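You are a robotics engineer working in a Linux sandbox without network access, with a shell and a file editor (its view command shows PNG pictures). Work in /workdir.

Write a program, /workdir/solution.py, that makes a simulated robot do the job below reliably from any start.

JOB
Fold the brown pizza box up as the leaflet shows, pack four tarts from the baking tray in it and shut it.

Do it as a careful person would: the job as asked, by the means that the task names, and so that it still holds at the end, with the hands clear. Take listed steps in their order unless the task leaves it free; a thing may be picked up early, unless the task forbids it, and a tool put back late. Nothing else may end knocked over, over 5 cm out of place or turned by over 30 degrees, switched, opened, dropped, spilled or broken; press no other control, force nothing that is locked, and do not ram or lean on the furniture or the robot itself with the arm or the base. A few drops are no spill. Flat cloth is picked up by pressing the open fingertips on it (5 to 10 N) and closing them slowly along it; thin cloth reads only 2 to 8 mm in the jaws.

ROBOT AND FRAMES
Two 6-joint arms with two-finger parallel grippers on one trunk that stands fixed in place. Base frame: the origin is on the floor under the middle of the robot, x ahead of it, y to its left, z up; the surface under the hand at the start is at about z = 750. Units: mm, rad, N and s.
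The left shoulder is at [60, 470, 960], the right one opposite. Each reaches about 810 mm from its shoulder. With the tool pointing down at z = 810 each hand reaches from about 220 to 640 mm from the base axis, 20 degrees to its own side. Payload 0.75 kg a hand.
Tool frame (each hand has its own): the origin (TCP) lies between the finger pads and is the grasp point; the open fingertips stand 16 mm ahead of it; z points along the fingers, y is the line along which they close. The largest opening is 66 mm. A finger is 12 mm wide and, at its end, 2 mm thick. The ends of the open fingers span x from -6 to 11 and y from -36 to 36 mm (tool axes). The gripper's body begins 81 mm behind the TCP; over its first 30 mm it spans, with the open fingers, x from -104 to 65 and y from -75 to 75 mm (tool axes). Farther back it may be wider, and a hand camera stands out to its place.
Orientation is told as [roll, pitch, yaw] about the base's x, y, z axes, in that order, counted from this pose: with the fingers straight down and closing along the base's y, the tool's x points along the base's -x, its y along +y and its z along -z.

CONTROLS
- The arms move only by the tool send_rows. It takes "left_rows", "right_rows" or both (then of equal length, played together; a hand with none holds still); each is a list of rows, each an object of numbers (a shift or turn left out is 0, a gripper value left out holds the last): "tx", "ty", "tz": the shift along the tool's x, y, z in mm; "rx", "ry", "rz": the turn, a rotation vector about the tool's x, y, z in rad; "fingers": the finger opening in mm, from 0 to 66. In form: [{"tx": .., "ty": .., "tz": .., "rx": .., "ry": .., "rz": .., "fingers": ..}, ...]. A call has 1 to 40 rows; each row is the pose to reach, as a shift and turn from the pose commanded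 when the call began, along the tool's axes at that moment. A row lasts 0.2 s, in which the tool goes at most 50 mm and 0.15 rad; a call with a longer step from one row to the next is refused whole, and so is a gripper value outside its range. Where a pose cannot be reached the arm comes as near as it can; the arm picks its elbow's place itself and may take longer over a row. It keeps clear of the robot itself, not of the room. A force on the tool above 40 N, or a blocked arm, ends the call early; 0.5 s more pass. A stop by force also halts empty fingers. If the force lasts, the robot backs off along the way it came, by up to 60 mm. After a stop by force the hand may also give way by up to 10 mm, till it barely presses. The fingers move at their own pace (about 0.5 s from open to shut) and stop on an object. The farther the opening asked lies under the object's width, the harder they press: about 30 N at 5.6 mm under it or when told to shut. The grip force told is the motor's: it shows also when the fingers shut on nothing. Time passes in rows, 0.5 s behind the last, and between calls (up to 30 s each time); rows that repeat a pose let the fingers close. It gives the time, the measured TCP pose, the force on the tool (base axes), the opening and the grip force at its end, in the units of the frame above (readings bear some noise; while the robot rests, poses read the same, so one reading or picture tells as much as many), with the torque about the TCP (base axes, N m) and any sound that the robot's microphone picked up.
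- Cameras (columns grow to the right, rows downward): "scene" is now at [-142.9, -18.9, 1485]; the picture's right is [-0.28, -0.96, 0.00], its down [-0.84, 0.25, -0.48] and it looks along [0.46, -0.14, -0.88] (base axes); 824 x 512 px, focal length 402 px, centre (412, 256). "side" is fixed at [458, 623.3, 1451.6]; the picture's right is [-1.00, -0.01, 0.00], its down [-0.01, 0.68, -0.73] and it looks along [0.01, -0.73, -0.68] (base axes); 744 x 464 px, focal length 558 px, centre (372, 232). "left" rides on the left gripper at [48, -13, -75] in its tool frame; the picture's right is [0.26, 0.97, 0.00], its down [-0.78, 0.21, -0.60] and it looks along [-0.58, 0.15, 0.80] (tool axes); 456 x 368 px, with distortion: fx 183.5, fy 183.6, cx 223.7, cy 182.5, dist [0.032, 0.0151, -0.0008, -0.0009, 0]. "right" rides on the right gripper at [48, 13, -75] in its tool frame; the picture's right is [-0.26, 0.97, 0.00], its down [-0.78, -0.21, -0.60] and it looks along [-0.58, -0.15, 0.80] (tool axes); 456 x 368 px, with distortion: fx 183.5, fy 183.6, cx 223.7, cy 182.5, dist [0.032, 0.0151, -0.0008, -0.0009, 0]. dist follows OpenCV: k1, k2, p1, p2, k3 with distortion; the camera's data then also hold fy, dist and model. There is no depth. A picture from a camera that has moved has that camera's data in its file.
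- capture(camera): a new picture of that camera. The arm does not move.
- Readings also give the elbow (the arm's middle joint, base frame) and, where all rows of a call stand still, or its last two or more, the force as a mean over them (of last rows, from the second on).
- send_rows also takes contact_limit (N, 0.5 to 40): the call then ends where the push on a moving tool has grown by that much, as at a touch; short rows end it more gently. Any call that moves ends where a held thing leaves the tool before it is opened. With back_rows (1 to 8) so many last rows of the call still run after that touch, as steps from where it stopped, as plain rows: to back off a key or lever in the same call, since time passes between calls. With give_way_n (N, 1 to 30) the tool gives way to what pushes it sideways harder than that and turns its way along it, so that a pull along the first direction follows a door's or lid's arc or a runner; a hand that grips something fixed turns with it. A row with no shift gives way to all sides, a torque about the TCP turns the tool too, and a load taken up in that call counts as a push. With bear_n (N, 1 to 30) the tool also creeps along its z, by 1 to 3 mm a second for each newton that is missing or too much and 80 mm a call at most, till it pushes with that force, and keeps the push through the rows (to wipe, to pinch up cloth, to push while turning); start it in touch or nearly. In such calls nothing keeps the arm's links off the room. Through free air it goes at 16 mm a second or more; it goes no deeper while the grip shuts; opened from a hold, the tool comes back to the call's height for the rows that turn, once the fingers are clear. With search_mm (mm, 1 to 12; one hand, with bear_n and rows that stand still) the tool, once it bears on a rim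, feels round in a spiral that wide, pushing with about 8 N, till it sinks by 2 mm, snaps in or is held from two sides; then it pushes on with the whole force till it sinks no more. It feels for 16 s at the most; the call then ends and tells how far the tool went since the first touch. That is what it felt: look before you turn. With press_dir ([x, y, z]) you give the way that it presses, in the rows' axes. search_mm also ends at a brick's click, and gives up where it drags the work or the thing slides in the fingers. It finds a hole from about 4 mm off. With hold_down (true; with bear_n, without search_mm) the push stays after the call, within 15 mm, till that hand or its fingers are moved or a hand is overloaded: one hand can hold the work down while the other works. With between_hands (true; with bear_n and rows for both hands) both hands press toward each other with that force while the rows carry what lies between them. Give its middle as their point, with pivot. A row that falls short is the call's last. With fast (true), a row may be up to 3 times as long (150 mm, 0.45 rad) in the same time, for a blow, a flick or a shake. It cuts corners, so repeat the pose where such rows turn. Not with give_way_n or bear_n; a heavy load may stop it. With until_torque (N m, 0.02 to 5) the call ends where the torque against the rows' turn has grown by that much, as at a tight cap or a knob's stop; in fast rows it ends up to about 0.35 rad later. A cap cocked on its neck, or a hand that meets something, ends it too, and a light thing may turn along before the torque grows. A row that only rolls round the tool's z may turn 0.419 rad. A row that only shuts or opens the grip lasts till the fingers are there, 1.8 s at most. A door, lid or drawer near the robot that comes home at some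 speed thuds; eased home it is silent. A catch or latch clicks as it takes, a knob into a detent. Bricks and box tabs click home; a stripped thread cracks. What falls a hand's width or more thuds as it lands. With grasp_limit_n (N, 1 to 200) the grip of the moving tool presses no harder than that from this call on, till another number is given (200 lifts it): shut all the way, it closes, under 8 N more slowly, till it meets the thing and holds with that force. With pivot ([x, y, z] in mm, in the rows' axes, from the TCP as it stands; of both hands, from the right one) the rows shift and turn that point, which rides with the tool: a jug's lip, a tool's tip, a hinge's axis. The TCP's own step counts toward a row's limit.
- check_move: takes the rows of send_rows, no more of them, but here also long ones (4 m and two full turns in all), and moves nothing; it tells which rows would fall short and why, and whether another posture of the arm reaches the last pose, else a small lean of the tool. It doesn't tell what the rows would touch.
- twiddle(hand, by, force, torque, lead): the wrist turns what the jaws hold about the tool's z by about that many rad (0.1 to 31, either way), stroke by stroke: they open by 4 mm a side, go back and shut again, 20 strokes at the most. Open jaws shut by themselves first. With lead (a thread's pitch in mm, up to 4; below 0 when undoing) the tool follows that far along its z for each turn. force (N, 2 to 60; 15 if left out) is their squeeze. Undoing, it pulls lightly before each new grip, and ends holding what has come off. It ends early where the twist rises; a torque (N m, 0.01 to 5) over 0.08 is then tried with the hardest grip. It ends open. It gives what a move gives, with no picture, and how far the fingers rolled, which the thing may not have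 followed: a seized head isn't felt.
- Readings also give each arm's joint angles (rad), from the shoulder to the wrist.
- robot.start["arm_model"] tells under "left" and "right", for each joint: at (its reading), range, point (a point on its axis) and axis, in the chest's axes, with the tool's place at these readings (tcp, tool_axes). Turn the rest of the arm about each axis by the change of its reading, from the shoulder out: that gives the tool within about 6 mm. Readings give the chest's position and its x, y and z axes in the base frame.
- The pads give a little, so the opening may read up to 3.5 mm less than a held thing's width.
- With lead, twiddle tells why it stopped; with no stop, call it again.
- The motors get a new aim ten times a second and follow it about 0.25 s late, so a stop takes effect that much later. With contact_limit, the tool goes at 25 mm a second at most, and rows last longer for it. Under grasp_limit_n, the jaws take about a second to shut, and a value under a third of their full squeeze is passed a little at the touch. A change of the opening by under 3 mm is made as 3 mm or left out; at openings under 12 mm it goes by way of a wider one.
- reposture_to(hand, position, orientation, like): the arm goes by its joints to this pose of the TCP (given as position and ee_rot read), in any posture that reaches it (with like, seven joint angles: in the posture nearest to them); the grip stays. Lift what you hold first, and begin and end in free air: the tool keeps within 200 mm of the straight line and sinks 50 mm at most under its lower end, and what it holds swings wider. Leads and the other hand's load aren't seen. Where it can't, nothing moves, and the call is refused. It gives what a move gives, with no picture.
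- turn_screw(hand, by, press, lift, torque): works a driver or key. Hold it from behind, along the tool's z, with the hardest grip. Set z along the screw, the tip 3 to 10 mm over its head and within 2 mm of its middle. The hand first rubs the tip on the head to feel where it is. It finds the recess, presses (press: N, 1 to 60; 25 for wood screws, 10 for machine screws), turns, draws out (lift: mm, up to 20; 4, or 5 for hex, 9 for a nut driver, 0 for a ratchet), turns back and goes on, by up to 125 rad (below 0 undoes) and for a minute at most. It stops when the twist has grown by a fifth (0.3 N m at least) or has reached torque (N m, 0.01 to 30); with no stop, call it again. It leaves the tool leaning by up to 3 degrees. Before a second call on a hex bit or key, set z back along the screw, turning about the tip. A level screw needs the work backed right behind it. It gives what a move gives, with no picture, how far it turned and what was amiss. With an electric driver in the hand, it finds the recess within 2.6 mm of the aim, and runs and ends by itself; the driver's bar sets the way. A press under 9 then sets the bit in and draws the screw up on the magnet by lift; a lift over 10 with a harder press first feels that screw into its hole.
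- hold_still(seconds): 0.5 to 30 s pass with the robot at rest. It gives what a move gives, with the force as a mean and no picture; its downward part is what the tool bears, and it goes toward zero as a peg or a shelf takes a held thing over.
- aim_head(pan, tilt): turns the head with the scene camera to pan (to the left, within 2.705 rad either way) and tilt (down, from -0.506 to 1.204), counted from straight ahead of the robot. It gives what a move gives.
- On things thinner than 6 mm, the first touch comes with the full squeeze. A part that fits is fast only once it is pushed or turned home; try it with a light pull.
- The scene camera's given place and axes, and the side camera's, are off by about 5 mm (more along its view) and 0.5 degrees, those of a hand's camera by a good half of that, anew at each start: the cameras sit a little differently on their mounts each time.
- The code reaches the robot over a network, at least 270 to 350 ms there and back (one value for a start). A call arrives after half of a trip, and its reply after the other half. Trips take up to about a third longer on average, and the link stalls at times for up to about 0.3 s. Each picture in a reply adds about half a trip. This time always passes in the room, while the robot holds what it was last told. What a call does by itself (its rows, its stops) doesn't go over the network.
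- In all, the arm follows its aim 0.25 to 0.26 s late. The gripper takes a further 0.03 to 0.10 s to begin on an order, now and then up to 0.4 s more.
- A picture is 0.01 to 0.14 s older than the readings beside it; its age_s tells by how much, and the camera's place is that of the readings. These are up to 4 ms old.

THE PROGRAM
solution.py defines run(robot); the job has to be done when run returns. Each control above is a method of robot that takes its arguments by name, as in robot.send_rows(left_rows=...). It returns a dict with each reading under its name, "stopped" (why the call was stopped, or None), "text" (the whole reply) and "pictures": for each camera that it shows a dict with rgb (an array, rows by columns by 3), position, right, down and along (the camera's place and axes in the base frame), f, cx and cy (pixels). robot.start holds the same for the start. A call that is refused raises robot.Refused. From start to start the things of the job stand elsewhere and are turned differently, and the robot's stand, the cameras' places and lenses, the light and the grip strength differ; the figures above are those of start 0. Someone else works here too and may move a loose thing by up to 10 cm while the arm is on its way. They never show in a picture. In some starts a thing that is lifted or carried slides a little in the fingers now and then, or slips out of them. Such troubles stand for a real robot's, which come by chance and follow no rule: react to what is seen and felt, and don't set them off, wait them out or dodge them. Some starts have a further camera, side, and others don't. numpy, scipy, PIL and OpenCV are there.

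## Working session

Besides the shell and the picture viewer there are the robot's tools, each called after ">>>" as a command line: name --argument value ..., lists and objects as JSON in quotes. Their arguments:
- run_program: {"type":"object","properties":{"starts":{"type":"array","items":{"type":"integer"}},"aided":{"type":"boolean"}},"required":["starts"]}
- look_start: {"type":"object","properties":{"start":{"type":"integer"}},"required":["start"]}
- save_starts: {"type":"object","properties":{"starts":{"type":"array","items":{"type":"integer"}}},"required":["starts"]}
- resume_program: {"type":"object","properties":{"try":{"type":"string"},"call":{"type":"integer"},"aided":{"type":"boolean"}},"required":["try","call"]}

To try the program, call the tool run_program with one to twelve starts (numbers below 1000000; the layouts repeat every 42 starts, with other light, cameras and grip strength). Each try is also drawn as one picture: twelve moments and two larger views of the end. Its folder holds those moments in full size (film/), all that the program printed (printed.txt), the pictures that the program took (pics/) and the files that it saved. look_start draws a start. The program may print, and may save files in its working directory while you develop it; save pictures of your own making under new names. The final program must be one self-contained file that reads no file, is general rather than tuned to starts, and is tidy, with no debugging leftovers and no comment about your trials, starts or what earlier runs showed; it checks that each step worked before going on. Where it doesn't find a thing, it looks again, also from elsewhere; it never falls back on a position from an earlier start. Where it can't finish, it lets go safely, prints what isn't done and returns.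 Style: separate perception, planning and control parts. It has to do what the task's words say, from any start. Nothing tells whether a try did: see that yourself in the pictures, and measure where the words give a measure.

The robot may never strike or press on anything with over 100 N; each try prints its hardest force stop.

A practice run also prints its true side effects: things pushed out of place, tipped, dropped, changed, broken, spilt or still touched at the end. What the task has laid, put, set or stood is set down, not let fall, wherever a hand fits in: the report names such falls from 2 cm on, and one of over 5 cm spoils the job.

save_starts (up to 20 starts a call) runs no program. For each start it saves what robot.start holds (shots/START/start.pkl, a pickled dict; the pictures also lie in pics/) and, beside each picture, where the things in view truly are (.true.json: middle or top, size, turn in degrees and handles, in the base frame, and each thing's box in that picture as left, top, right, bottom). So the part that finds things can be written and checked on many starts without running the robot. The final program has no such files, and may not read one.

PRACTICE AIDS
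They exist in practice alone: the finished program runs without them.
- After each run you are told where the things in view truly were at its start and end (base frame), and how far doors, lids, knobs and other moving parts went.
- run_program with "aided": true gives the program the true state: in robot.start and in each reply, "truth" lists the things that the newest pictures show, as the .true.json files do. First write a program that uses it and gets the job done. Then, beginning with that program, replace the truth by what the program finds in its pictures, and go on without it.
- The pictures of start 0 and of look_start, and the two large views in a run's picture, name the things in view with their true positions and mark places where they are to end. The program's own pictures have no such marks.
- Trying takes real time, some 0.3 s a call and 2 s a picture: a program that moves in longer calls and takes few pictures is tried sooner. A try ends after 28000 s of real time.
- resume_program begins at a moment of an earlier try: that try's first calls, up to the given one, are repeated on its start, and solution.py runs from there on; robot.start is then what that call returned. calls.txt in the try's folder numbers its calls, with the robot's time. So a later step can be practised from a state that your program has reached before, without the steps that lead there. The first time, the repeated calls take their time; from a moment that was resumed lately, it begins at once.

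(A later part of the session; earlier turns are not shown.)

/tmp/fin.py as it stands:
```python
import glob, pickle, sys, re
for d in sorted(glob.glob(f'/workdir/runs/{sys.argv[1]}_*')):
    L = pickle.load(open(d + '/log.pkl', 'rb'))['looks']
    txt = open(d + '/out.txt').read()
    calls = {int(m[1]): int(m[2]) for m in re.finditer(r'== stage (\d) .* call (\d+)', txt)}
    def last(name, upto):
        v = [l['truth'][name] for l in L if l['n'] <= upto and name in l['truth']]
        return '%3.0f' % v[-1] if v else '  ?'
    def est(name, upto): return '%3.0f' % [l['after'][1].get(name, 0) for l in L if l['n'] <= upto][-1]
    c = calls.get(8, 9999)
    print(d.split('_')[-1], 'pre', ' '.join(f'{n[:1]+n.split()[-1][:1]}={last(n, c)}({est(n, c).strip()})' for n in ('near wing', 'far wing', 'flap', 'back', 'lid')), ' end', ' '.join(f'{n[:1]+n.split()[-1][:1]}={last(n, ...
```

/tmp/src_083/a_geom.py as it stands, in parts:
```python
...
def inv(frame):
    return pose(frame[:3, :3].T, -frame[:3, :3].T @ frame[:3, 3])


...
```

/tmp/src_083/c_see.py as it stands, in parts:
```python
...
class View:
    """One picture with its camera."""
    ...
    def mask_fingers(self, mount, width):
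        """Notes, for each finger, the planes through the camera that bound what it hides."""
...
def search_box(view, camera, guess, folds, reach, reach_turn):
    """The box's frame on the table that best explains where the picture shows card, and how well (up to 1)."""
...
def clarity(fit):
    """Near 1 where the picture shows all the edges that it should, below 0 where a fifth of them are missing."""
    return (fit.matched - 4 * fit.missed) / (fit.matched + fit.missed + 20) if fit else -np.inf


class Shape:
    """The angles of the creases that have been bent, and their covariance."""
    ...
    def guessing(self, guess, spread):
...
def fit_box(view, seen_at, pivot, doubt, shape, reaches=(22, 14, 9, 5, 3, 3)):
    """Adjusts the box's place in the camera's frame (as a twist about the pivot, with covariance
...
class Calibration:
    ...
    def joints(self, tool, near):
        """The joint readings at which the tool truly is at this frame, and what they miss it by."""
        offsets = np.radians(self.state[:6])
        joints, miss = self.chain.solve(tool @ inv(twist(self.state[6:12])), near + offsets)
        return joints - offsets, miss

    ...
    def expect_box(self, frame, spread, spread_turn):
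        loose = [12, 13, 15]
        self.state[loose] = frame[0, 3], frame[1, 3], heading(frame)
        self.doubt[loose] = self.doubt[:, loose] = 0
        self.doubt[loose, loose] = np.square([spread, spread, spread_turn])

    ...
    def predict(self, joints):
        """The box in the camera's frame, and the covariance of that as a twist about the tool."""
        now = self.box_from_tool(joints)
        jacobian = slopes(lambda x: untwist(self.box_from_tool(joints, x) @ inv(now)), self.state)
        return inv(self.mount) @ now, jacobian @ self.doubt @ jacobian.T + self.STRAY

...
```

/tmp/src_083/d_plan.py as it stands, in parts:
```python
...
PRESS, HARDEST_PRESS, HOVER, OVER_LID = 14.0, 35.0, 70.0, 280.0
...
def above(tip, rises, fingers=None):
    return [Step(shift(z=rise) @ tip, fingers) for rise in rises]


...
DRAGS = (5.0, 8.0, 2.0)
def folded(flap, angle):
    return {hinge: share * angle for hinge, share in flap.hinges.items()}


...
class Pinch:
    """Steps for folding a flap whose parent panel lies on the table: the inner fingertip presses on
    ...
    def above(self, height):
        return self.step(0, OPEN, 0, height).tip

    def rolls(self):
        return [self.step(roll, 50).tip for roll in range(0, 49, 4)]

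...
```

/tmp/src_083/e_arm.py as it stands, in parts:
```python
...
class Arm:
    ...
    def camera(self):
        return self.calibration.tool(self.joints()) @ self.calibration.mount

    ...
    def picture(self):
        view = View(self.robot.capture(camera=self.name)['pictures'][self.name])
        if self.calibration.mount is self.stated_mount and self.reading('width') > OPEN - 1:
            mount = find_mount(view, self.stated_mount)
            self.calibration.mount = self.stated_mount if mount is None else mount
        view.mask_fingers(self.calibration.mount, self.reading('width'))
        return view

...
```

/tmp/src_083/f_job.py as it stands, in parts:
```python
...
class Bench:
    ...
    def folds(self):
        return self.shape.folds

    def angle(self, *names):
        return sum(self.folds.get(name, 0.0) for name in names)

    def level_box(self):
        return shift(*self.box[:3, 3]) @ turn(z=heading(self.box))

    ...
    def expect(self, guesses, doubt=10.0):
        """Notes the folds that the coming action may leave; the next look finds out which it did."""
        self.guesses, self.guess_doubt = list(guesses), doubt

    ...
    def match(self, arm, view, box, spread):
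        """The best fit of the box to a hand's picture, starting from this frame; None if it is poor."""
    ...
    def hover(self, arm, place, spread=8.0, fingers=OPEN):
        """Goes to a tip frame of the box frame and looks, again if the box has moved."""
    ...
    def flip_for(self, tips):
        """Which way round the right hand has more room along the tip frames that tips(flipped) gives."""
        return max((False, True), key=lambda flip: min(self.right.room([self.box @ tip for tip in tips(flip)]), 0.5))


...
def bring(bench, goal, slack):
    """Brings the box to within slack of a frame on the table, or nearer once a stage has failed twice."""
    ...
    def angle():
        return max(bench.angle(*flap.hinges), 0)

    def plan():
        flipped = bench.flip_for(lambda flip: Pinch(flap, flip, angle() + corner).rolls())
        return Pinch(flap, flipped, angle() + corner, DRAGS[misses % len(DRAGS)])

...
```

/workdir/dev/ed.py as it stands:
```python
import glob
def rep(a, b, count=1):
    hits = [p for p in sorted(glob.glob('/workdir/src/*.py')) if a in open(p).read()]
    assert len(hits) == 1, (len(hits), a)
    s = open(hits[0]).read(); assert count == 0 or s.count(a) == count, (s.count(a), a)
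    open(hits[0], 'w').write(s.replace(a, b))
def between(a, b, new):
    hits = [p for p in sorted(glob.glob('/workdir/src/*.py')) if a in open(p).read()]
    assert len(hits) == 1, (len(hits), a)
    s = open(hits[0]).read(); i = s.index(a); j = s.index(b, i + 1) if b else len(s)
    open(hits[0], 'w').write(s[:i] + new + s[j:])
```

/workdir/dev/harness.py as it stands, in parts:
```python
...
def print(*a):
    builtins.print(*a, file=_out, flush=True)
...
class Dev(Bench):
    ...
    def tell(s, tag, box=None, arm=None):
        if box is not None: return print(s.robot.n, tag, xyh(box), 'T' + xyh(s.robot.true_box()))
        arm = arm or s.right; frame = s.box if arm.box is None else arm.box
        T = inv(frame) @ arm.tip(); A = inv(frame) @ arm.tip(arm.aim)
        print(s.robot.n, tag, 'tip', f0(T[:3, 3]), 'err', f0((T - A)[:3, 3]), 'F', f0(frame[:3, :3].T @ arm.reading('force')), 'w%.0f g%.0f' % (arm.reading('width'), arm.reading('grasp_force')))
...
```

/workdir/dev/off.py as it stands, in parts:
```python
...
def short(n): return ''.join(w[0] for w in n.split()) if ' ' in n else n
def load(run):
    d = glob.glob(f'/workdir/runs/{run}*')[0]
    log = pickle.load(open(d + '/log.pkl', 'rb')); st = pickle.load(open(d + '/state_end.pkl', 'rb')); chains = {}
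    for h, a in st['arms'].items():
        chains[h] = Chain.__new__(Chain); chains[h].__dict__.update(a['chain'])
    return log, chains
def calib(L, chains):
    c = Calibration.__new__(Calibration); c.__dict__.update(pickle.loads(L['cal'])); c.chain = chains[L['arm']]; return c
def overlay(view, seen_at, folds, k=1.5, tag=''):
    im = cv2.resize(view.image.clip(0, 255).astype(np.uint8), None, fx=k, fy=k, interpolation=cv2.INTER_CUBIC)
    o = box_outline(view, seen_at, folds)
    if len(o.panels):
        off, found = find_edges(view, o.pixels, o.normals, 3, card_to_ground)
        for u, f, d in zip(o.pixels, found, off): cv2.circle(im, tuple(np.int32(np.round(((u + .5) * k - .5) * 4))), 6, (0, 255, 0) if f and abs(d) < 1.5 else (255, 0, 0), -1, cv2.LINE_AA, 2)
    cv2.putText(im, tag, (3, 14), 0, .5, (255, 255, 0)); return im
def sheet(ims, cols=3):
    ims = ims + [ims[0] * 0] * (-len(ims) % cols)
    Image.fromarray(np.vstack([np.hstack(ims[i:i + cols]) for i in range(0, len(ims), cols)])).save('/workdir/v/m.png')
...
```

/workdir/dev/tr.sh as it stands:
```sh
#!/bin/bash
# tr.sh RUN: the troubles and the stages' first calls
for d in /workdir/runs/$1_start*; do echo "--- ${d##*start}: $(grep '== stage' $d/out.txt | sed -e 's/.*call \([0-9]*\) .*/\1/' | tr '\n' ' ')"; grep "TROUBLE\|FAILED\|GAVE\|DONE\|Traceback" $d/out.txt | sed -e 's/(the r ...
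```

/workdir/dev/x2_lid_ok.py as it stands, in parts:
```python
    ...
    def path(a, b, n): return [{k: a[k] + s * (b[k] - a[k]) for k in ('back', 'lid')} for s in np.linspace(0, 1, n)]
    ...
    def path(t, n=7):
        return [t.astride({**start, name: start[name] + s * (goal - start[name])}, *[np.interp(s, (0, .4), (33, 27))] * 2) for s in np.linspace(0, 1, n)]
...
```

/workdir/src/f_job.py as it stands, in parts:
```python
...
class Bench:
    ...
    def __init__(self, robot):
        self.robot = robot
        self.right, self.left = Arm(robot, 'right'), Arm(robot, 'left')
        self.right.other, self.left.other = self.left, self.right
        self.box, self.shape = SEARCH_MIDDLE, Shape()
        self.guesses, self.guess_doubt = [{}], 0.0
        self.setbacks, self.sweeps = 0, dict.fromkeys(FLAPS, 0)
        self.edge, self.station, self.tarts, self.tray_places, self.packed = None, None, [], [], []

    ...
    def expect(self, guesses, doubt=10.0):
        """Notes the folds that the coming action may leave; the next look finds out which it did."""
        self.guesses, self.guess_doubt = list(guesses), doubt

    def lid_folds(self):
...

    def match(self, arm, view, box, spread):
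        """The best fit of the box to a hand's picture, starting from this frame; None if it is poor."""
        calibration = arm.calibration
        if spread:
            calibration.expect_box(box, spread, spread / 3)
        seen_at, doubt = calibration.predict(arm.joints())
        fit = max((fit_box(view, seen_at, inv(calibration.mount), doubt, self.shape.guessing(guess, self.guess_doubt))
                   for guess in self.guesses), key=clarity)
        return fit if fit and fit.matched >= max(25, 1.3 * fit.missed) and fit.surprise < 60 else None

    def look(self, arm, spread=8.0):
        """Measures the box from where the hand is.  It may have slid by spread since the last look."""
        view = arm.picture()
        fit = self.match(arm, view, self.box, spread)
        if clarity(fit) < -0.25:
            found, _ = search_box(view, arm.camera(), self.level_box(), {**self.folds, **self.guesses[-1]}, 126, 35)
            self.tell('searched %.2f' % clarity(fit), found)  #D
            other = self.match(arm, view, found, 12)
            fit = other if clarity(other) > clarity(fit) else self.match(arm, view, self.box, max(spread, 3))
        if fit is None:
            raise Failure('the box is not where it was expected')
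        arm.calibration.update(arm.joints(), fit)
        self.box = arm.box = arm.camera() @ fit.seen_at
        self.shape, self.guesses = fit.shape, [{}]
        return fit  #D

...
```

```bash
cd /workdir; bash dev/tr.sh 083 | cut -c1-130; sed -n '/== stage 3/,$p' runs/083_start56/out.txt | cut -c1-170 | head -64; python3 /tmp/fin.py 083
```

```text
--- 102: 0 14 232 260 423 551 579 643 763 
474 TROUBLE the left arm was row 5 (left hand): the arm was blocked; the commanded pose is now the measured one squeeze_wall < rol
== DONE call 791 t1922
--- 114: 0 14 221 249 360 503 541 604 698 
58 TROUBLE the right arm was row 25  at 40 N  pinch < crease < fold_sides
105 TROUBLE the right arm was row 12  at 40 N  prise < crease < fold_sides
410 TROUBLE the left arm was row 5  at 40 N  po squeeze_wall < roll < roll_front
== DONE call 726 t1700
--- 193: 0 14 193 221 341 419 447 510 630 
== DONE call 658 t1643
--- 43: 0 12 173 201 348 422 450 513 633 
== DONE call 661 t1655
--- 50: 0 12 215 243 432 509 537 600 720 
== DONE call 748 t1900
--- 56: 0 14 192 231 
299 TROUBLE the box is not where it was expected look < look < hover < crease < crease_front
309 TROUBLE the box is not where it was expected look < look < hover < crease < crease_front
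325 TROUBLE the box is not where it was expected look < look < hover < crease < crease_front
335 TROUBLE the box is not where it was expected look < look < hover < crease < crease_front
345 TROUBLE the box is not where it was expected look < look < hover < crease < crease_front
355 TROUBLE the box is not where it was expected look < look < hover < crease < crease_front
365 TROUBLE the box is not where it was expected look < look < hover < crease < crease_front
375 TROUBLE the box is not where it was expected look < look < hover < crease < crease_front
FAILED creasing the front wall
--- 58: 0 14 194 222 352 435 464 527 653 
45 TROUBLE the right arm was short of its goal pinch < crease < fold_sides
566 TROUBLE a tart is not where it was seen pick < pack < pack_tarts
== DONE call 681 t1670
--- 62: 0 10 224 252 385 458 486 549 669 
79 TROUBLE the right arm was short of its goal pinch < crease < fold_sides
92 TROUBLE the right arm was short of its goal pinch < crease < fold_sides
== DONE call 697 t1694
--- 66: 0 14 219 247 399 479 507 570 690 
34 TROUBLE the right arm was short of its goal travel < move < hover < overview < crease < fold_sides
== DONE call 718 t1713
--- 70: 0 14 218 246 392 465 493 556 676 
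== DONE call 704 t1673
--- 73: 0 12 193 221 383 472 510 573 654 
133 TROUBLE the right arm was row 12  at 40 N  prise < crease < fold_sides
336 TROUBLE the right arm was row 8  at 40 N   prise < crease < crease_front
== DONE call 682 t1664
--- 84: 0 14 212 240 430 504 532 595 715 
== DONE call 743 t1818
== stage 3 creasing the front wall call 231 t560
233 lookR 64/2 s1 [424 -337 14] z0 T[432 -331 15] 
239 nip -2.7 d5 in [-13 4] /14 out [46 1] w59 g9 F [2 0 27]
241 regrip in [-14 5] /13 out [44 9] w58 g16 F [2 6 16]
242 lifted in [-8 6] /13 out [34 27] w48 g12 F [-2 4 24]
245 lookR 162/12 s1 [427 -349 14] z0 T[435 -338 15] 
247 lookR 99/8 s2 [425 -351 14] z1 T[435 -338 15] 
251 lookR 160/18 s0 [422 -297 1] z-0 T[431 -286 1] 
253 lookR 72/2 s2 [424 -291 0] z1 T[431 -286 1] 
257 nip d5 in [-15 4] /14 out [47 3] w62 g10 F [-0 -0 20]
258 swept 66 in [-16 6] /16 out [17 39] w47 g2 F [0 5 13]
   STOP 259 stopped in row 1 (right hand): the held thing left the tool; the comma [-1.3, -1.5, 3.7]
264 lookR 157/16 s1 [422 -305 1] z-0 T[431 -294 2] inner=16(?)
266 lookR 69/1 s1 [424 -300 1] z1 T[431 -294 2] 
270 nip d5 in [-16 4] /16 out [45 3] w61 g10 F [-1 -2 19]
271 swept 84 in [-18 6] /19 out [13 37] w43 g7 F [-0 5 13]
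275 lookR 156/15 s2 [423 -319 2] z-0 T[432 -308 2] top=9(?) inner=24(?)
277 lookR 66/7 s1 [426 -314 2] z0 T[432 -308 2] top=9(0) inner=22(35)
281 nip d5 in [-18 4] /20 out [37 4] w54 g5 F [-5 -4 16]
282 swept 97 in [-21 5] /17 out [1 26] w30 g0 F [-4 0 19]
286 lookR 164/13 s0 [425 -316 2] z-0 T[433 -306 2] inner=34(?)
288 lookR 62/9 s0 [428 -313 2] z-0 T[433 -306 2] top=9(1) inner=42(53)
292 swept 172 in [-30 7] /30 out [-17 14] w15 g16 F [-5 -3 16]
297 lookR 158/9 s1 [426 -322 2] z-1 T[435 -311 2] top=-6(?) inner=39(?)
299 searched -inf [472 -350 14] T[435 -311 2]
Setback: the box is not where it was expected.
299 TROUBLE the box is not where it was expected look:1423 < look:2164 < hover:1433 < crease:1601 < crease_front:2024
305 scan 0.75 [442 -326 2] T[435 -311 2]
307 lookR 150/14 s1 [426 -322 2] z-0 T[435 -311 2] 
309 searched -inf [472 -346 16] T[435 -311 2]
Setback: the box is not where it was expected.
309 TROUBLE the box is not where it was expected look:1423 < look:2164 < hover:1433 < crease:1601 < crease_front:2024
315 scan 0.75 [440 -326 2] T[435 -311 2]
317 lookR 153/14 s1 [425 -321 2] z-1 T[435 -311 2] 
319 lookR 116/10 s2 [427 -332 1] z0 T[435 -311 2] top=-6(1) inner=39(89)
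323 lookR 154/11 s1 [422 -287 1] z-1 T[431 -276 1] 
325 searched -inf [472 -303 19] T[431 -276 1]
Setback: the box is not where it was expected.
325 TROUBLE the box is not where it was expected look:1423 < look:2164 < hover:1433 < crease:1601 < crease_front:2024
331 scan 0.74 [436 -291 1] T[431 -276 1]
333 lookR 149/18 s1 [422 -287 1] z-1 T[431 -276 1] 
335 searched -inf [460 -303 11] T[431 -276 1]
Setback: the box is not where it was expected.
335 TROUBLE the box is not where it was expected look:1423 < look:2164 < hover:1433 < crease:1601 < crease_front:2024
341 scan 0.75 [436 -291 3] T[431 -276 1]
343 lookR 152/15 s1 [422 -287 1] z-0 T[431 -276 1] 
345 searched -inf [470 -303 18] T[431 -276 1]
Setback: the box is not where it was expected.
345 TROUBLE the box is not where it was expected look:1423 < look:2164 < hover:1433 < crease:1601 < crease_front:2024
351 scan 0.74 [436 -291 3] T[431 -276 1]
353 lookR 150/17 s1 [422 -287 1] z-0 T[431 -276 1] 
355 searched -inf [468 -315 13] T[431 -276 1]
Setback: the box is not where it was expected.
355 TROUBLE the box is not where it was expected look:1423 < look:2164 < hover:1433 < crease:1601 < crease_front:2024
361 scan 0.74 [436 -291 3] T[431 -276 1]
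363 lookR 156/14 s1 [423 -287 1] z-0 T[431 -276 1] 
365 searched -inf [473 -303 19] T[431 -276 1]
Setback: the box is not where it was expected.
365 TROUBLE the box is not where it was expected look:1423 < look:2164 < hover:1433 < crease:1601 < crease_front:2024
371 scan 0.74 [437 -291 3] T[431 -276 1]
373 lookR 155/15 s1 [422 -288 1] z-0 T[431 -276 1] 
375 searched -inf [472 -304 19] T[431 -276 1]
Setback: the box is not where it was expected.
375 TROUBLE the box is not where it was expected look:1423 < look:2164 < hover:1433 < crease:1601 < crease_front:2024
start102 pre nw= 88(89) fw= 88(89) ff= 56(50) bb= 39(40) ll= 34(33)  end nw= 88(89) fw= 88(89) ff= 85(89) bb= 87(99) ll= 94(95) shuts 1 tips 1
start114 pre nw= 87(91) fw= 88(90) ff= 55(51) bb= 45(50) ll= 40(36)  end nw= 89(91) fw= 88(89) ff= 83(88) bb= 88(100) ll= 95(94) shuts 1 tips 2
start193 pre nw= 88(92) fw= 88(89) ff= 56(56) bb= 41(43) ll= 38(37)  end nw= 88(92) fw= 88(89) ff= 84(87) bb= 88(96) ll= 95(83) shuts 1 tips 1
start43 pre nw= 87(90) fw= 87(87) ff= 55(56) bb= 43(44) ll= 39(36)  end nw= 88(91) fw= 88(87) ff= 85(91) bb= 87(96) ll= 94(95) shuts 1 tips 1
start50 pre nw= 88(91) fw= 88(89) ff= 56(54) bb= 44(45) ll= 37(35)  end nw= 88(92) fw= 88(89) ff= 86(87) bb= 87(97) ll= 94(93) shuts 1 tips 1
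start56 pre nw=  0(0) fw=  0(0) ff=  0(0) bb=  0(0) ll= -0(0)  end nw=  0(0) fw=  0(0) ff=  0(0) bb=  0(0) ll= -0(0) shuts 0 tips 0
start58 pre nw= 87(91) fw= 88(90) ff= 55(51) bb= 43(46) ll= 34(31)  end nw= 88(90) fw= 88(90) ff= 84(87) bb= 88(95) ll= 95(83) shuts 1 tips 1
start62 pre nw= 88(90) fw= 89(90) ff= 55(51) bb= 42(43) ll= 35(34)  end nw= 88(90) fw= 89(90) ff= 84(89) bb= 88(101) ll= 94(93) shuts 1 tips 1
start66 pre nw= 88(90) fw= 88(90) ff= 56(56) bb= 42(47) ll= 40(35)  end nw= 88(90) fw= 88(90) ff= 84(91) bb= 87(95) ll= 94(95) shuts 1 tips 1
start70 pre nw= 87(89) fw= 88(90) ff= 55(54) bb= 45(47) ll= 34(33)  end nw= 88(89) fw= 88(90) ff= 88(87) bb= 87(99) ll= 92(91) shuts 1 tips 1
start73 pre nw= 87(89) fw= 88(89) ff= 55(55) bb= 43(46) ll= 37(35)  end nw= 88(89) fw= 88(89) ff= 84(87) bb= 88(95) ll= 95(84) shuts 1 tips 2
start84 pre nw= 87(90) fw= 87(87) ff= 55(57) bb= 45(46) ll= 34(32)  end nw= 88(90) fw= 87(88) ff= 85(87) bb= 88(97) ll= 95(94) shuts 1 tips 1
```

```bash
cd /workdir; cat > /tmp/l1.py <<'EOF'
exec(open('/workdir/dev/off.py').read().split("if __name__")[0])
log, chains = load('083_start56'); ims=[]
G=[L for L in log['looks'] if L['n']==297][0]['guesses']
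for L in log['looks']:
    if L['n'] not in (297,299): continue
    c=calib(L,chains); c.mount=L['mount']; view=View(L['pic']); view.mask_fingers(c.mount,L['width'])
    c.expect_box(L['box'],max(L['spread'],1),max(L['spread'],1)/3)
    seen_at,doubt=c.predict(L['joints']); shape=Shape(**L['shape'])
    for k,g in enumerate(G):
        fit=fit_box(view,seen_at,inv(c.mount),doubt,shape.guessing(g,10))
        print(L['n'],{k:round(v) for k,v in g.items()},fit.matched,fit.missed,'%.2f %.0f'%(clarity(fit),fit.surprise),{short(k):round(v) for k,v in fit.shape.folds.items() if k in('top','inner')})
        if k in (0,3): ims.append(overlay(view,fit.seen_at,fit.shape.folds,1.2,'fit %d'%k))
sheet(ims,2)
EOF
python3 /tmp/l1.py
```

```text
297 {'top': 4, 'inner': 46} 158 9 0.65 1 {'top': -6, 'inner': 39}
297 {'top': 5, 'inner': 63} 156 15 0.50 1 {'top': 15, 'inner': 76}
297 {'top': 7, 'inner': 79} 158 14 0.53 1 {'top': 8, 'inner': 82}
297 {'top': 8, 'inner': 95} 159 13 0.56 0 {'top': 2, 'inner': 87}
299 {'top': 4, 'inner': 46} 37 43 -1.35 1 {'top': 4, 'inner': 46}
299 {'top': 5, 'inner': 63} 113 6 0.64 1 {'top': 21, 'inner': 71}
299 {'top': 7, 'inner': 79} 112 7 0.60 1 {'top': 14, 'inner': 77}
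299 {'top': 8, 'inner': 95} 114 5 0.68 1 {'top': 7, 'inner': 85}
```

View /workdir/v/m.png

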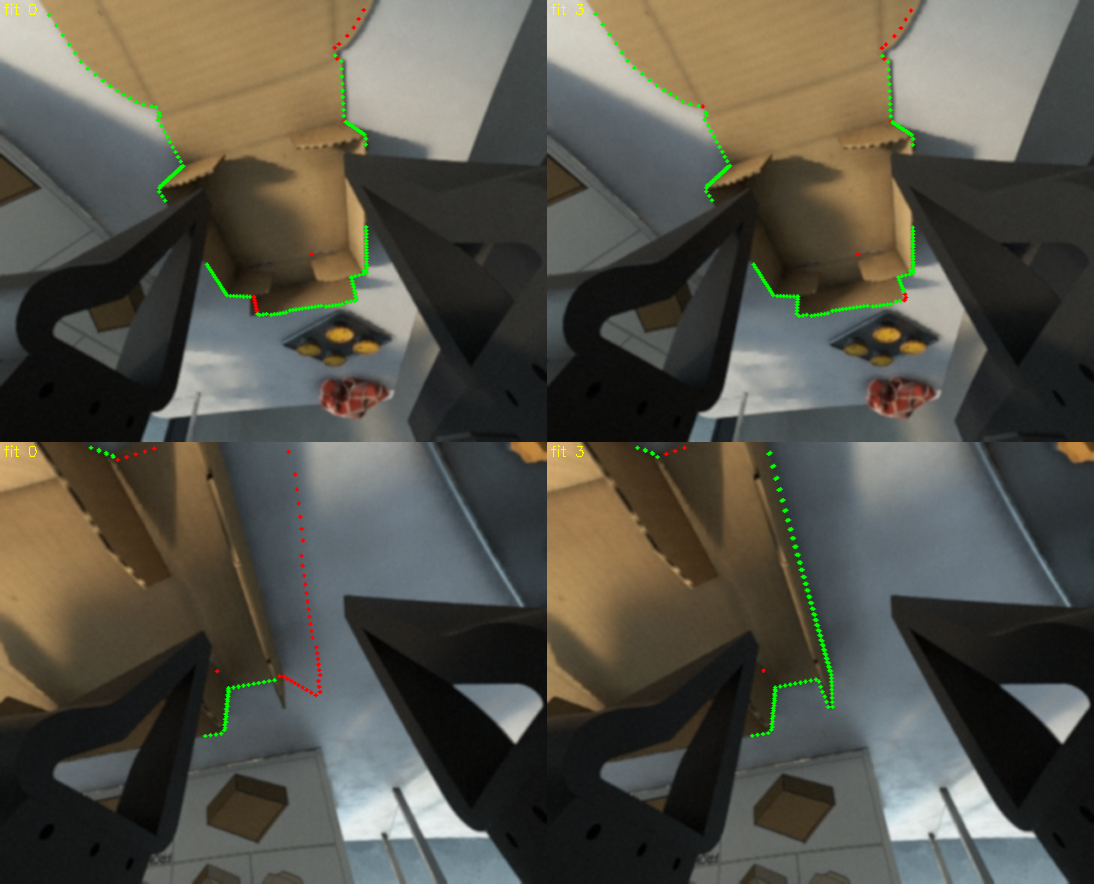

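```bash
cd /workdir; cat > /tmp/e1.py <<'EOF'
import sys; sys.path.insert(0,'/workdir/dev')
from ed import *
between('    def match(self, arm, view, box, spread):', '        if fit is None:\n', '''    def match(self, arm, view, box, spread, guesses):
        """The best fit of the box to a hand's picture, starting from this frame; None if it is poor."""
        calibration = arm.calibration
        if spread:
            calibration.expect_box(box, spread, spread / 3)
        seen_at, doubt = calibration.predict(arm.joints())
        fit = max((fit_box(view, seen_at, inv(calibration.mount), doubt, self.shape.guessing(guess, self.guess_doubt))
                   for guess in guesses), key=clarity)
        return fit if fit and fit.matched >= max(25, 1.3 * fit.missed) and fit.surprise < 60 else None

    def rematch(self, arm, view, spread, poor):
        """After a poor fit: an earlier look may have settled on the wrong folds, or the box may have slid far."""
        fit = self.match(arm, view, self.box, spread, self.last_guesses)
        if clarity(fit) > 0.25:
            self.tell('reopened %.2f' % clarity(poor), self.box)  #D
            return fit
        found, _ = search_box(view, arm.camera(), self.level_box(), self.folds | self.guesses[-1], 126, 35)
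        self.tell('searched %.2f' % clarity(poor), found)  #D
        fit = self.match(arm, view, found, 12, self.guesses)
        return fit if clarity(fit) > clarity(poor) else self.match(arm, view, self.box, max(spread, 3), self.guesses)

    def look(self, arm, spread=8.0):
        """Measures the box from where the hand is.  It may have slid by spread since the last look."""
        view = arm.picture()
        fit = self.match(arm, view, self.box, spread, self.guesses)
        if clarity(fit) < -0.25:
            fit = self.rematch(arm, view, spread, fit)
''')
rep("        self.guesses, self.guess_doubt = [{}], 0.0\n", "        self.guesses, self.last_guesses, self.guess_doubt = [{}], [{}], 0.0\n")
rep("        self.guesses, self.guess_doubt = list(guesses), doubt\n", "        self.guesses = self.last_guesses = list(guesses)\n        self.guess_doubt = doubt\n")
EOF
python3 /tmp/e1.py; for s in 083_start58 083_start62 083_start66 082_start72; do grep -B4 -m2 "short of its goal pinch\|short of its goal travel" runs/$s/out.txt | grep -v "^Setback" | cut -c1-260; done; grep -c searched runs/08[23]_start*/out.txt | tr '\n' ' ' | sed 's|runs/||g; s|/out.txt||g'
```

```text
43 lookR 113/1 s0 [406 -311 9] z1 T[399 -314 8] 
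   TEXT 44 right hand out of reach, approached as far as the arm can: row 9 (row 9: joint 6 at its end (1 is at the shoulder); short by 3.0 mm and 0.157 rad)
   STOP 44 short of its goal [-0.1, 0.8, 0.9]
45 TROUBLE the right arm was short of its goal pinch:1569 < crease:1608 < fold_sides:2005
77 lookR 89/6 s0 [472 -264 -25] z0 T[473 -273 -27] 
   TEXT 78 right hand out of reach, approached as far as the arm can: row 19 (row 19: joint 6 at its end (1 is at the shoulder); short by 2.0 mm and 0.14 rad)
   STOP 78 short of its goal [0.1, 1.0, 0.5]
79 TROUBLE the right arm was short of its goal pinch:1569 < crease:1608 < fold_sides:2005
--
90 lookR 94/5 s3 [470 -265 -26] z0 T[473 -273 -27] 
   TEXT 91 right hand out of reach, approached as far as the arm can: row 4 (row 4: joint 6 at its end (1 is at the shoulder); short by 2.0 mm and 0.14 rad)
   STOP 91 short of its goal [-0.6, -0.8, 2.3]
92 TROUBLE the right arm was short of its goal pinch:1569 < crease:1608 < fold_sides:2005
31 lifted in [-5 3] /11 out [33 22] w43 g0 F [-1 1 19]
   TEXT 33 right hand out of reach, approached as far as the arm can: row 12 (row 12: joint 6 at its end (1 is at the shoulder); short by 1.0 mm and 0.07 rad)
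   STOP 33 short of its goal [-0.6, -0.1, -0.8]
34 TROUBLE the right arm was short of its goal travel:1274 < move:1346 < hover:1432 < overview:1441 < crease:1611 < fold_sides:2005
142 swept 156 in [-31 4] /32 out [-18 14] w16 g0 F [-0 3 6]
   TEXT 144 right hand out of reach, approached as far as the arm can: row 11 (row 11: the arm can't take that pose from this posture; short by 4.0 mm and 0.035 rad)
   STOP 144 short of its goal [1.1, 0.4, -2.0]
145 TROUBLE the right arm was short of its goal pinch:1579 < crease:1606 < fold_sides:2005
082_start149:5 082_start151:7 082_start173:2 082_start23:9 082_start25:8 082_start60:9 082_start61:1 082_start63:1 082_start64:2 082_start68:0 082_start69:2 082_start72:1 083_start102:1 083_start114:11 083_start193:0 083_start43:1 083_start50:0 083_start56:9 083_start58:1 083_start62:12 083_start66:0 083_start70:0 083_start73:8 083_start84:0 
```

```bash
cd /workdir; cat > /tmp/e1.py <<'EOF'
import sys; sys.path.insert(0,'/workdir/dev')
from ed import *
between('''    def plan():
        flipped''', '''        bench.expect([folded(flap, before)])''', '''    def plan(flip):
        return Pinch(flap, flip, angle() + corner, DRAGS[misses % len(DRAGS)])

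    for _ in range(20):
        if angle() >= flap.rest * np.interp(bench.sweeps[name], (1, 2, 4, 8), (1, 0.975, 0.95, 0.85)):
            return
        bring(bench, station(), 25 if name == 'near side' else 50)
        flipped = bench.flip_for(lambda flip: plan(flip).rolls())
        bench.hover(bench.right, plan(flipped).above(HOVER + 3 * corner))
        stroke, before = plan(flipped), angle()
''')
EOF
python3 /tmp/e1.py; for d in runs/07[678]_start* runs/08[23]_start*; do sed -n '/== stage 7/,/== stage 8/p' $d/out.txt 2>/dev/null | grep "STOP\|TROUBLE\|TEXT" | sed "s|^|${d##*/} |" | cut -c1-150; done; sed -n '/== stage 7/,/== stage 8/p' runs/082_start61/out.txt | grep "gripped\|packed" | cut -c1-200
```

```text
078_start48 618 TROUBLE a tart is not where it was seen pick:1807 < hand_over:1852 < pack_tarts:2025
078_start52 625 TROUBLE a tart is not where it was seen pick:1807 < pack:1864 < pack_tarts:2026
078_start53 665 TROUBLE the fingers missed a tart pick:1820 < pack:1864 < pack_tarts:2026
083_start58 566 TROUBLE a tart is not where it was seen pick:1850 < pack:1907 < pack_tarts:2077
516 packed [0.33, 0.3, 0.29, 0.29, 0.28, 0.27] T [108 356 14] [156 465 14] [77 434 14] [186 386 14]
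525 gripped tip [119 350 11] err [2 -1 0] F [-2 2 0] w44 g3
538 gripped tip [19 174 7] err [-1 -1 -2] F [-2 -3 2] w44 g8
545 packed [-28 -23] [0.29, 0.28, 0.28, 0.28] T [-30 -23 13] [156 465 14] [77 434 14] [186 386 14]
554 gripped tip [90 431 10] err [3 -0 1] F [-1 1 0] w42 g7
567 gripped tip [16 176 6] err [-1 -2 -3] F [0 -1 2] w45 g3
574 packed [-30 -23] [28 -24] [0.29, 0.27, 0.26, 0.23] T [-30 -23 13] [26 -24 13] [156 465 14] [186 386 14]
583 gripped tip [198 381 11] err [1 -0 1] F [-2 1 -1] w44 g2
596 gripped tip [17 175 6] err [-2 -1 -4] F [-2 -2 1] w44 g3
603 packed [-29 -23] [32 34] [28 -26] [0.27, 0.27, 0.24, 0.23] T [-30 -23 13] [26 -24 13] [32 36 13] [156 465 14]
612 gripped tip [172 460 11] err [4 -0 1] F [-0 1 0] w44 g4
625 gripped tip [18 176 5] err [-0 -1 -5] F [3 3 2] w45 g1
632 packed [-30 -23] [-27 35] [33 34] [28 -26] [0.27, 0.26, 0.25, 0.24] T [-30 -23 13] [26 -24 13] [32 36 13] [-29 38 13]
```

```bash
cd /workdir && ls -la src dev && wc -l src/*.py && diff -r /tmp/src_083 src | head -120
```

```text
dev:
total 308
drwxr-xr-x  2 agent agent 4096 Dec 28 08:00 .
drwxr-xr-x 11 agent agent 4096 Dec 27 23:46 ..
-rw-r--r--  1 agent agent 1506 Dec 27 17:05 armmodel.py
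-rw-r--r--  1 agent agent 1000 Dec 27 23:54 build.py
-rw-r--r--  1 agent agent 4534 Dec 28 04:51 dry.py
-rw-r--r--  1 agent agent 3160 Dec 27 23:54 dry_old.py
-rw-r--r--  1 agent agent 1371 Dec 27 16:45 e1.py
-rw-r--r--  1 agent agent  763 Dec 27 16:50 e2.py
-rw-r--r--  1 agent agent  571 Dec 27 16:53 e3.py
-rw-r--r--  1 agent agent 1650 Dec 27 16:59 e4.py
-rw-r--r--  1 agent agent 1171 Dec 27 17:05 e5.py
-rw-r--r--  1 agent agent 1410 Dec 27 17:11 e6.py
-rw-r--r--  1 agent agent 1127 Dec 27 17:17 e7.py
-rw-r--r--  1 agent agent  948 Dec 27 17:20 e8.py
-rw-r--r--  1 agent agent 1570 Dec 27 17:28 e9.py
-rw-r--r--  1 agent agent 1083 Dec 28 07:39 ears.py
-rw-r--r--  1 agent agent  585 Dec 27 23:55 ed.py
-rw-r--r--  1 agent agent 7826 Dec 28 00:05 harness.py
-rw-r--r--  1 agent agent 6538 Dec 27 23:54 harness_old.py
-rw-r--r--  1 agent agent 1340 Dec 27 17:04 kin.py
-rw-r--r--  1 agent agent 7419 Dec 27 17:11 lib.py
-rwxr-xr-x  1 agent agent  257 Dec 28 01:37 log.sh
-rwxr-xr-x  1 agent agent  403 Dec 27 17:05 mk.sh
-rw-r--r--  1 agent agent  460 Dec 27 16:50 model0.py
-rw-r--r--  1 agent agent  774 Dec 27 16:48 mont.py
-rw-r--r--  1 agent agent  368 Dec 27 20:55 mv.py
-rwxr-xr-x  1 agent agent  219 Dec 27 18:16 o.sh
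-rw-r--r--  1 agent agent 2501 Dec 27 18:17 off.py
-rw-r--r--  1 agent agent  650 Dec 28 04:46 pk.py
-rw-r--r--  1 agent agent  821 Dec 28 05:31 st.py
-rw-r--r--  1 agent agent  948 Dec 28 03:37 strokes.py
-rw-r--r--  1 agent agent  740 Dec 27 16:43 summ.py
-rw-r--r--  1 agent agent  937 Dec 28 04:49 sweeps.py
-rw-r--r--  1 agent agent  632 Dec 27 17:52 t.py
-rw-r--r--  1 agent agent  760 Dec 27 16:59 t1.py
-rw-r--r--  1 agent agent  879 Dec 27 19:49 t10.py
-rw-r--r--  1 agent agent  670 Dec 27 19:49 t11.py
-rw-r--r--  1 agent agent  671 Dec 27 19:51 t12.py
-rw-r--r--  1 agent agent  535 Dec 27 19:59 t13.py
-rw-r--r--  1 agent agent  349 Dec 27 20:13 t14.py
-rw-r--r--  1 agent agent  659 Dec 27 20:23 t15.py
-rw-r--r--  1 agent agent  664 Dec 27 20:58 t16.py
-rw-r--r--  1 agent agent  766 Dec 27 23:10 t17.py
-rw-r--r--  1 agent agent  827 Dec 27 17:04 t2.py
-rw-r--r--  1 agent agent 1246 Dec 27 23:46 t20.py
-rw-r--r--  1 agent agent 1157 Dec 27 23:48 t21.py
-rw-r--r--  1 agent agent 1731 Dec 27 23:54 t22.py
-rw-r--r--  1 agent agent 1751 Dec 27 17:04 t3.py
-rw-r--r--  1 agent agent  631 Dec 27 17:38 t4.py
-rw-r--r--  1 agent agent  659 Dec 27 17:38 t5.py
-rw-r--r--  1 agent agent 1281 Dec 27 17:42 t6.py
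-rw-r--r--  1 agent agent 2455 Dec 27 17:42 t7.py
-rw-r--r--  1 agent agent 1448 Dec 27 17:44 t8.py
-rw-r--r--  1 agent agent  707 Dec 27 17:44 t9.py
-rwxr-xr-x  1 agent agent  434 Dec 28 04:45 tr.sh
-rw-r--r--  1 agent agent 1496 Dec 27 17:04 util.py
-rw-r--r--  1 agent agent 9262 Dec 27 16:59 vis.py
-rw-r--r--  1 agent agent  725 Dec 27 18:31 x1.py
-rw-r--r--  1 agent agent 9543 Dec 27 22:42 x2.py
-rw-r--r--  1 agent agent 9543 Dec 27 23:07 x2_lid_ok.py
-rw-r--r--  1 agent agent  928 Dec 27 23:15 x3.py
-rw-r--r--  1 agent agent 2239 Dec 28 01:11 x4.py
-rw-r--r--  1 agent agent  454 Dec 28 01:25 x5.py
-rw-r--r--  1 agent agent  596 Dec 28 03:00 x6.py
-rw-r--r--  1 agent agent 1926 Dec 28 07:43 y1.py
-rw-r--r--  1 agent agent 2753 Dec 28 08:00 y2.py
-rw-r--r--  1 agent agent   23 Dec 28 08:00 y2b.py

src:
total 112
drwxr-xr-x  2 agent agent  4096 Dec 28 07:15 .
drwxr-xr-x 11 agent agent  4096 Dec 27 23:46 ..
-rw-r--r--  1 agent agent  4567 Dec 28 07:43 a_geom.py
-rw-r--r--  1 agent agent  3776 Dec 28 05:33 b_box.py
-rw-r--r--  1 agent agent 18906 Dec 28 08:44 c_see.py
-rw-r--r--  1 agent agent 20281 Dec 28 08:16 d_plan.py
-rw-r--r--  1 agent agent 12840 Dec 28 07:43 e_arm.py
-rw-r--r--  1 agent agent 36722 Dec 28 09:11 f_job.py
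  139 src/a_geom.py
   89 src/b_box.py
  384 src/c_see.py
  419 src/d_plan.py
  260 src/e_arm.py
  843 src/f_job.py
 2134 total
diff -r /tmp/src_083/f_job.py src/f_job.py
16c16
<         self.guesses, self.guess_doubt = [{}], 0.0
---
>         self.guesses, self.last_guesses, self.guess_doubt = [{}], [{}], 0.0
35c35,36
<         self.guesses, self.guess_doubt = list(guesses), doubt
---
>         self.guesses = self.last_guesses = list(guesses)
>         self.guess_doubt = doubt
112c113
<     def match(self, arm, view, box, spread):
---
>     def match(self, arm, view, box, spread, guesses):
119c120
<                    for guess in self.guesses), key=clarity)
---
>                    for guess in guesses), key=clarity)
121a123,133
>     def rematch(self, arm, view, spread, poor):
>         """After a poor fit: an earlier look may have settled on the wrong folds, or the box may have slid far."""
>         fit = self.match(arm, view, self.box, spread, self.last_guesses)
>         if clarity(fit) > 0.25:
>             self.tell('reopened %.2f' % clarity(poor), self.box)  #D
>             return fit
>         found, _ = search_box(view, arm.camera(), self.level_box(), self.folds | self.guesses[-1], 126, 35)
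>         self.tell('searched %.2f' % clarity(poor), found)  #D
>         fit = self.match(arm, view, found, 12, self.guesses)
>         return fit if clarity(fit) > clarity(poor) else self.match(arm, view, self.box, max(spread, 3), self.guesses)
> 
125c137
<         fit = self.match(arm, view, self.box, spread)
---
>         fit = self.match(arm, view, self.box, spread, self.guesses)
127,130c139
<             found, _ = search_box(view, arm.camera(), self.level_box(), {**self.folds, **self.guesses[-1]}, 126, 35)
<             self.tell('searched %.2f' % clarity(fit), found)  #D
<             other = self.match(arm, view, found, 12)
<             fit = other if clarity(other) > clarity(fit) else self.match(arm, view, self.box, max(spread, 3))
---
>             fit = self.rematch(arm, view, spread, fit)
302,304c311,312
<     def plan():
<         flipped = bench.flip_for(lambda flip: Pinch(flap, flip, angle() + corner).rolls())
<         return Pinch(flap, flipped, angle() + corner, DRAGS[misses % len(DRAGS)])
---
>     def plan(flip):
>         return Pinch(flap, flip, angle() + corner, DRAGS[misses % len(DRAGS)])
310,311c318,320
<         bench.hover(bench.right, plan().above(HOVER + 3 * corner))
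<         stroke, before = plan(), angle()
---
>         flipped = bench.flip_for(lambda flip: plan(flip).rolls())
>         bench.hover(bench.right, plan(flipped).above(HOVER + 3 * corner))
>         stroke, before = plan(flipped), angle()
```

```bash
cd /workdir && cat dev/build.py && cat dev/dry.py && cat dev/tr.sh
```

```text
"""build.py: the final program.  build.py dev [extra.py] [RUN_startN:stage ...] [NAME=VALUE ...]: with the harness."""
import sys, glob, base64, pickle, py_compile, time, re
text = ''.join(open(p).read() for p in sorted(glob.glob('/workdir/src/*.py')))
if len(sys.argv) > 1:
    states, extra = [], ''
    for a in sys.argv[2:]:
        if a.endswith('.py'): extra += open(a).read()
        elif '=' in a: extra += a + '\n'
        else:
            run, name = a.split(':'); d = glob.glob(f'/workdir/runs/{run}')[0]; blob = open(f'{d}/state_{name}.pkl', 'rb').read()
            states.append(base64.b64encode(blob)); print('resume', d.split('/')[-1], 'call', pickle.loads(blob)['n'])
    text += f'\nSTATES = {states!r}\n' + open('/workdir/dev/harness.py').read() + extra
else:
    text = ''.join(l for l in text.splitlines(True) if not l.rstrip().endswith('#D'))
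open('/workdir/solution.py', 'w').write(text)
py_compile.compile('/workdir/solution.py', doraise=True); print(time.strftime('%H:%M'))
"""Dry run of solution.py (dev build) against a kinematic stand-in to catch slips of the pen and poses out of reach."""
import pickle, sys, numpy as np, json, glob, os
g = {'DRY': 1}; exec(open('/workdir/solution.py').read(), g); shift, turn, apply, inv = (g[k] for k in ('shift', 'turn', 'apply', 'inv'))
S = sys.argv[1]; st = pickle.load(open('/workdir/shots/%s/start.pkl' % S, 'rb'))
truth = [t for f in glob.glob('/workdir/shots/%s/pics/*.true.json' % S) for t in json.load(open(f))['things']]
loose = [np.array([*p, 774.0]) for p in np.unique([t['centre'][:2] for t in truth if t['name'] == 'tart'], axis=0)]
rng = np.random.default_rng(int(S)); least = {}
class Fake:
    class Refused(Exception): pass
    def __init__(s):
        s.start = dict(st, truth=truth); s.t = 0; s.r = dict(s.start)
        s.K = {h: g['Chain'](st['arm_model'][h], np.array(st['chest position'])) for h in ('left', 'right')}
        s.q = {h: s.K[h].zero.copy() for h in s.K}; s.cmd = {h: s.K[h].tool for h in s.K}; s.w = {h: 66. for h in s.K}; s.tart = False
        if g.get('STATES'):
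            for h, d in pickle.loads(g['base64'].b64decode(g['STATES'][0]))['arms'].items():
                s.K[h].__dict__.update(d['chain']); s.q[h] = d['aim']; s.cmd[h] = d['sent'] if d['sent'] is not None else s.K[h].tool
    def reply(s):
        r = dict(s.r, stopped=None, text='click', time=s.t)
        for h in s.K:
            T = s.cmd[h]; r[h + '_position'] = T[:3, 3]; r[h + '_ee_rot'] = g['Rotation'].from_matrix((T @ g['DOWN'])[:3, :3]).as_euler('xyz')
            r[h + '_joint angles'] = np.insert(s.q[h], 2, 0); r[h + '_width'] = max(s.w[h], 50 * s.tart)
        return r
    def go(s, h, T):
        s.cmd[h] = T; s.q[h], miss = s.K[h].solve(T, s.q[h]); lo, hi = s.K[h].limits.T
        if miss > 1 or (s.q[h] < lo).any() or (s.q[h] > hi).any() or s.q[h][2] < 0.35 or abs(s.q[h][4]) < 0.1:
            where = ' '.join(f.name for f in g['traceback'].extract_stack() if f.filename == '<string>' and f.name not in ('run', 'exp', 'carry_out', 'call', 'send', 'follow', 'work', 'repeat', '<lambda>'))
            if where not in least: print(S, '!! edge', h, np.round(s.q[h], 2), '%.0f' % miss, where)
            least[where] = 1
    def reposture_to(s, hand, position, orientation, like=None):
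        s.go(hand, g['pose'](g['Rotation'].from_euler('xyz', orientation).as_matrix() @ g['DOWN'][:3, :3], position)); s.t += 1.5; return s.reply()
    def send_rows(s, **k):
        if 'grasp_limit_n' in k: s.tart = k['grasp_limit_n'] < 6
        for h in s.K:
            rows = k.get(h + '_rows'); A = s.cmd[h]; L = A
            for row in rows or []:
                T = A @ g['twist']([row['tx'], row['ty'], row['tz'], *np.degrees([row['rx'], row['ry'], row['rz']])])
                d = g['untwist'](g['inv'](L) @ T); assert np.linalg.norm(d[:3]) <= 50 and np.linalg.norm(d[3:]) <= 8.59, d
                assert 0 <= row.get('fingers', 0) <= 66, row
                s.go(h, T); L = T; s.w[h] = row.get('fingers', s.w[h]); s.t += .2
        s.t += .9; return s.reply()
    def capture(s, camera): s.t += .4; return {'pictures': {camera: s.start['pictures'][camera]}, 'text': ''}
    def hold_still(s, seconds): s.t += seconds; return s.reply()
    def aim_head(s, **k): return s.reply()
def look(s, arm, spread=8):
    s.robot.capture(camera='right'); s.shape = s.shape.guessing(s.guesses[-1], 5); s.guesses = [{}]; arm.box = s.box; return g['Fit'](0, 0, 0, 99, 0, 0)
B = g['Bench']; B.look = look
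B.note_tarts = lambda s, view: setattr(s, 'tarts', list(loose))
g['find_tarts'] = lambda v, c: loose + inside
g['fit_tart'] = lambda v, c, m: m
inside = []
_put, _pick = g['put'], g['pick']
def pick(bench, arm, tart, lean):
    _pick(bench, arm, tart, lean); loose[:] = [t for t in loose if np.linalg.norm(t - tart) > 9]; arm.bench = bench
def put(arm, way):
    _put(arm, way); t = (way[-1] @ shift(z=-14))[:3, 3]; (inside if arm.name == 'right' else loose).append(t); del arm.bench
    if len(sys.argv) > 2: print('put', arm.name, t.round())
g['put'], g['pick'] = put, pick
_p = g['print']
g['print'] = lambda *a: _p(S, *a) if len(sys.argv) > 2 or any(k in str(x) for x in a for k in ('Traceback', 'FAIL', 'TROUBLE')) else None
g['Arm'].correct_push = lambda *a: False
g['Arm'].load = lambda s: (15.0, 0.0)

_init = g['Calibration'].__init__
def init(s, *a):
    _init(s, *a); s.state[:6] = rng.normal(size=6) * [0.3, .5, 1, 2, 2, 2]
g['Calibration'].__init__ = init
os.chdir('/tmp'); f = Fake(); g['run'](f); print(S, 'sim time %.0f' % f.t)
#!/bin/bash
# tr.sh RUN: the troubles and the stages' first calls
for d in /workdir/runs/$1_start*; do echo "--- ${d##*start}: $(grep '== stage' $d/out.txt | sed -e 's/.*call \([0-9]*\) .*/\1/' | tr '\n' ' ')"; grep "TROUBLE\|FAILED\|GAVE\|DONE\|Traceback" $d/out.txt | sed -e 's/(the readings.*commanded//' -e 's/stopped in //' -e 's/([a-z]* hand): the force on the tool passed its limit//' -e 's/:[0-9]\{4\}//g' | cut -c1-150; done
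```

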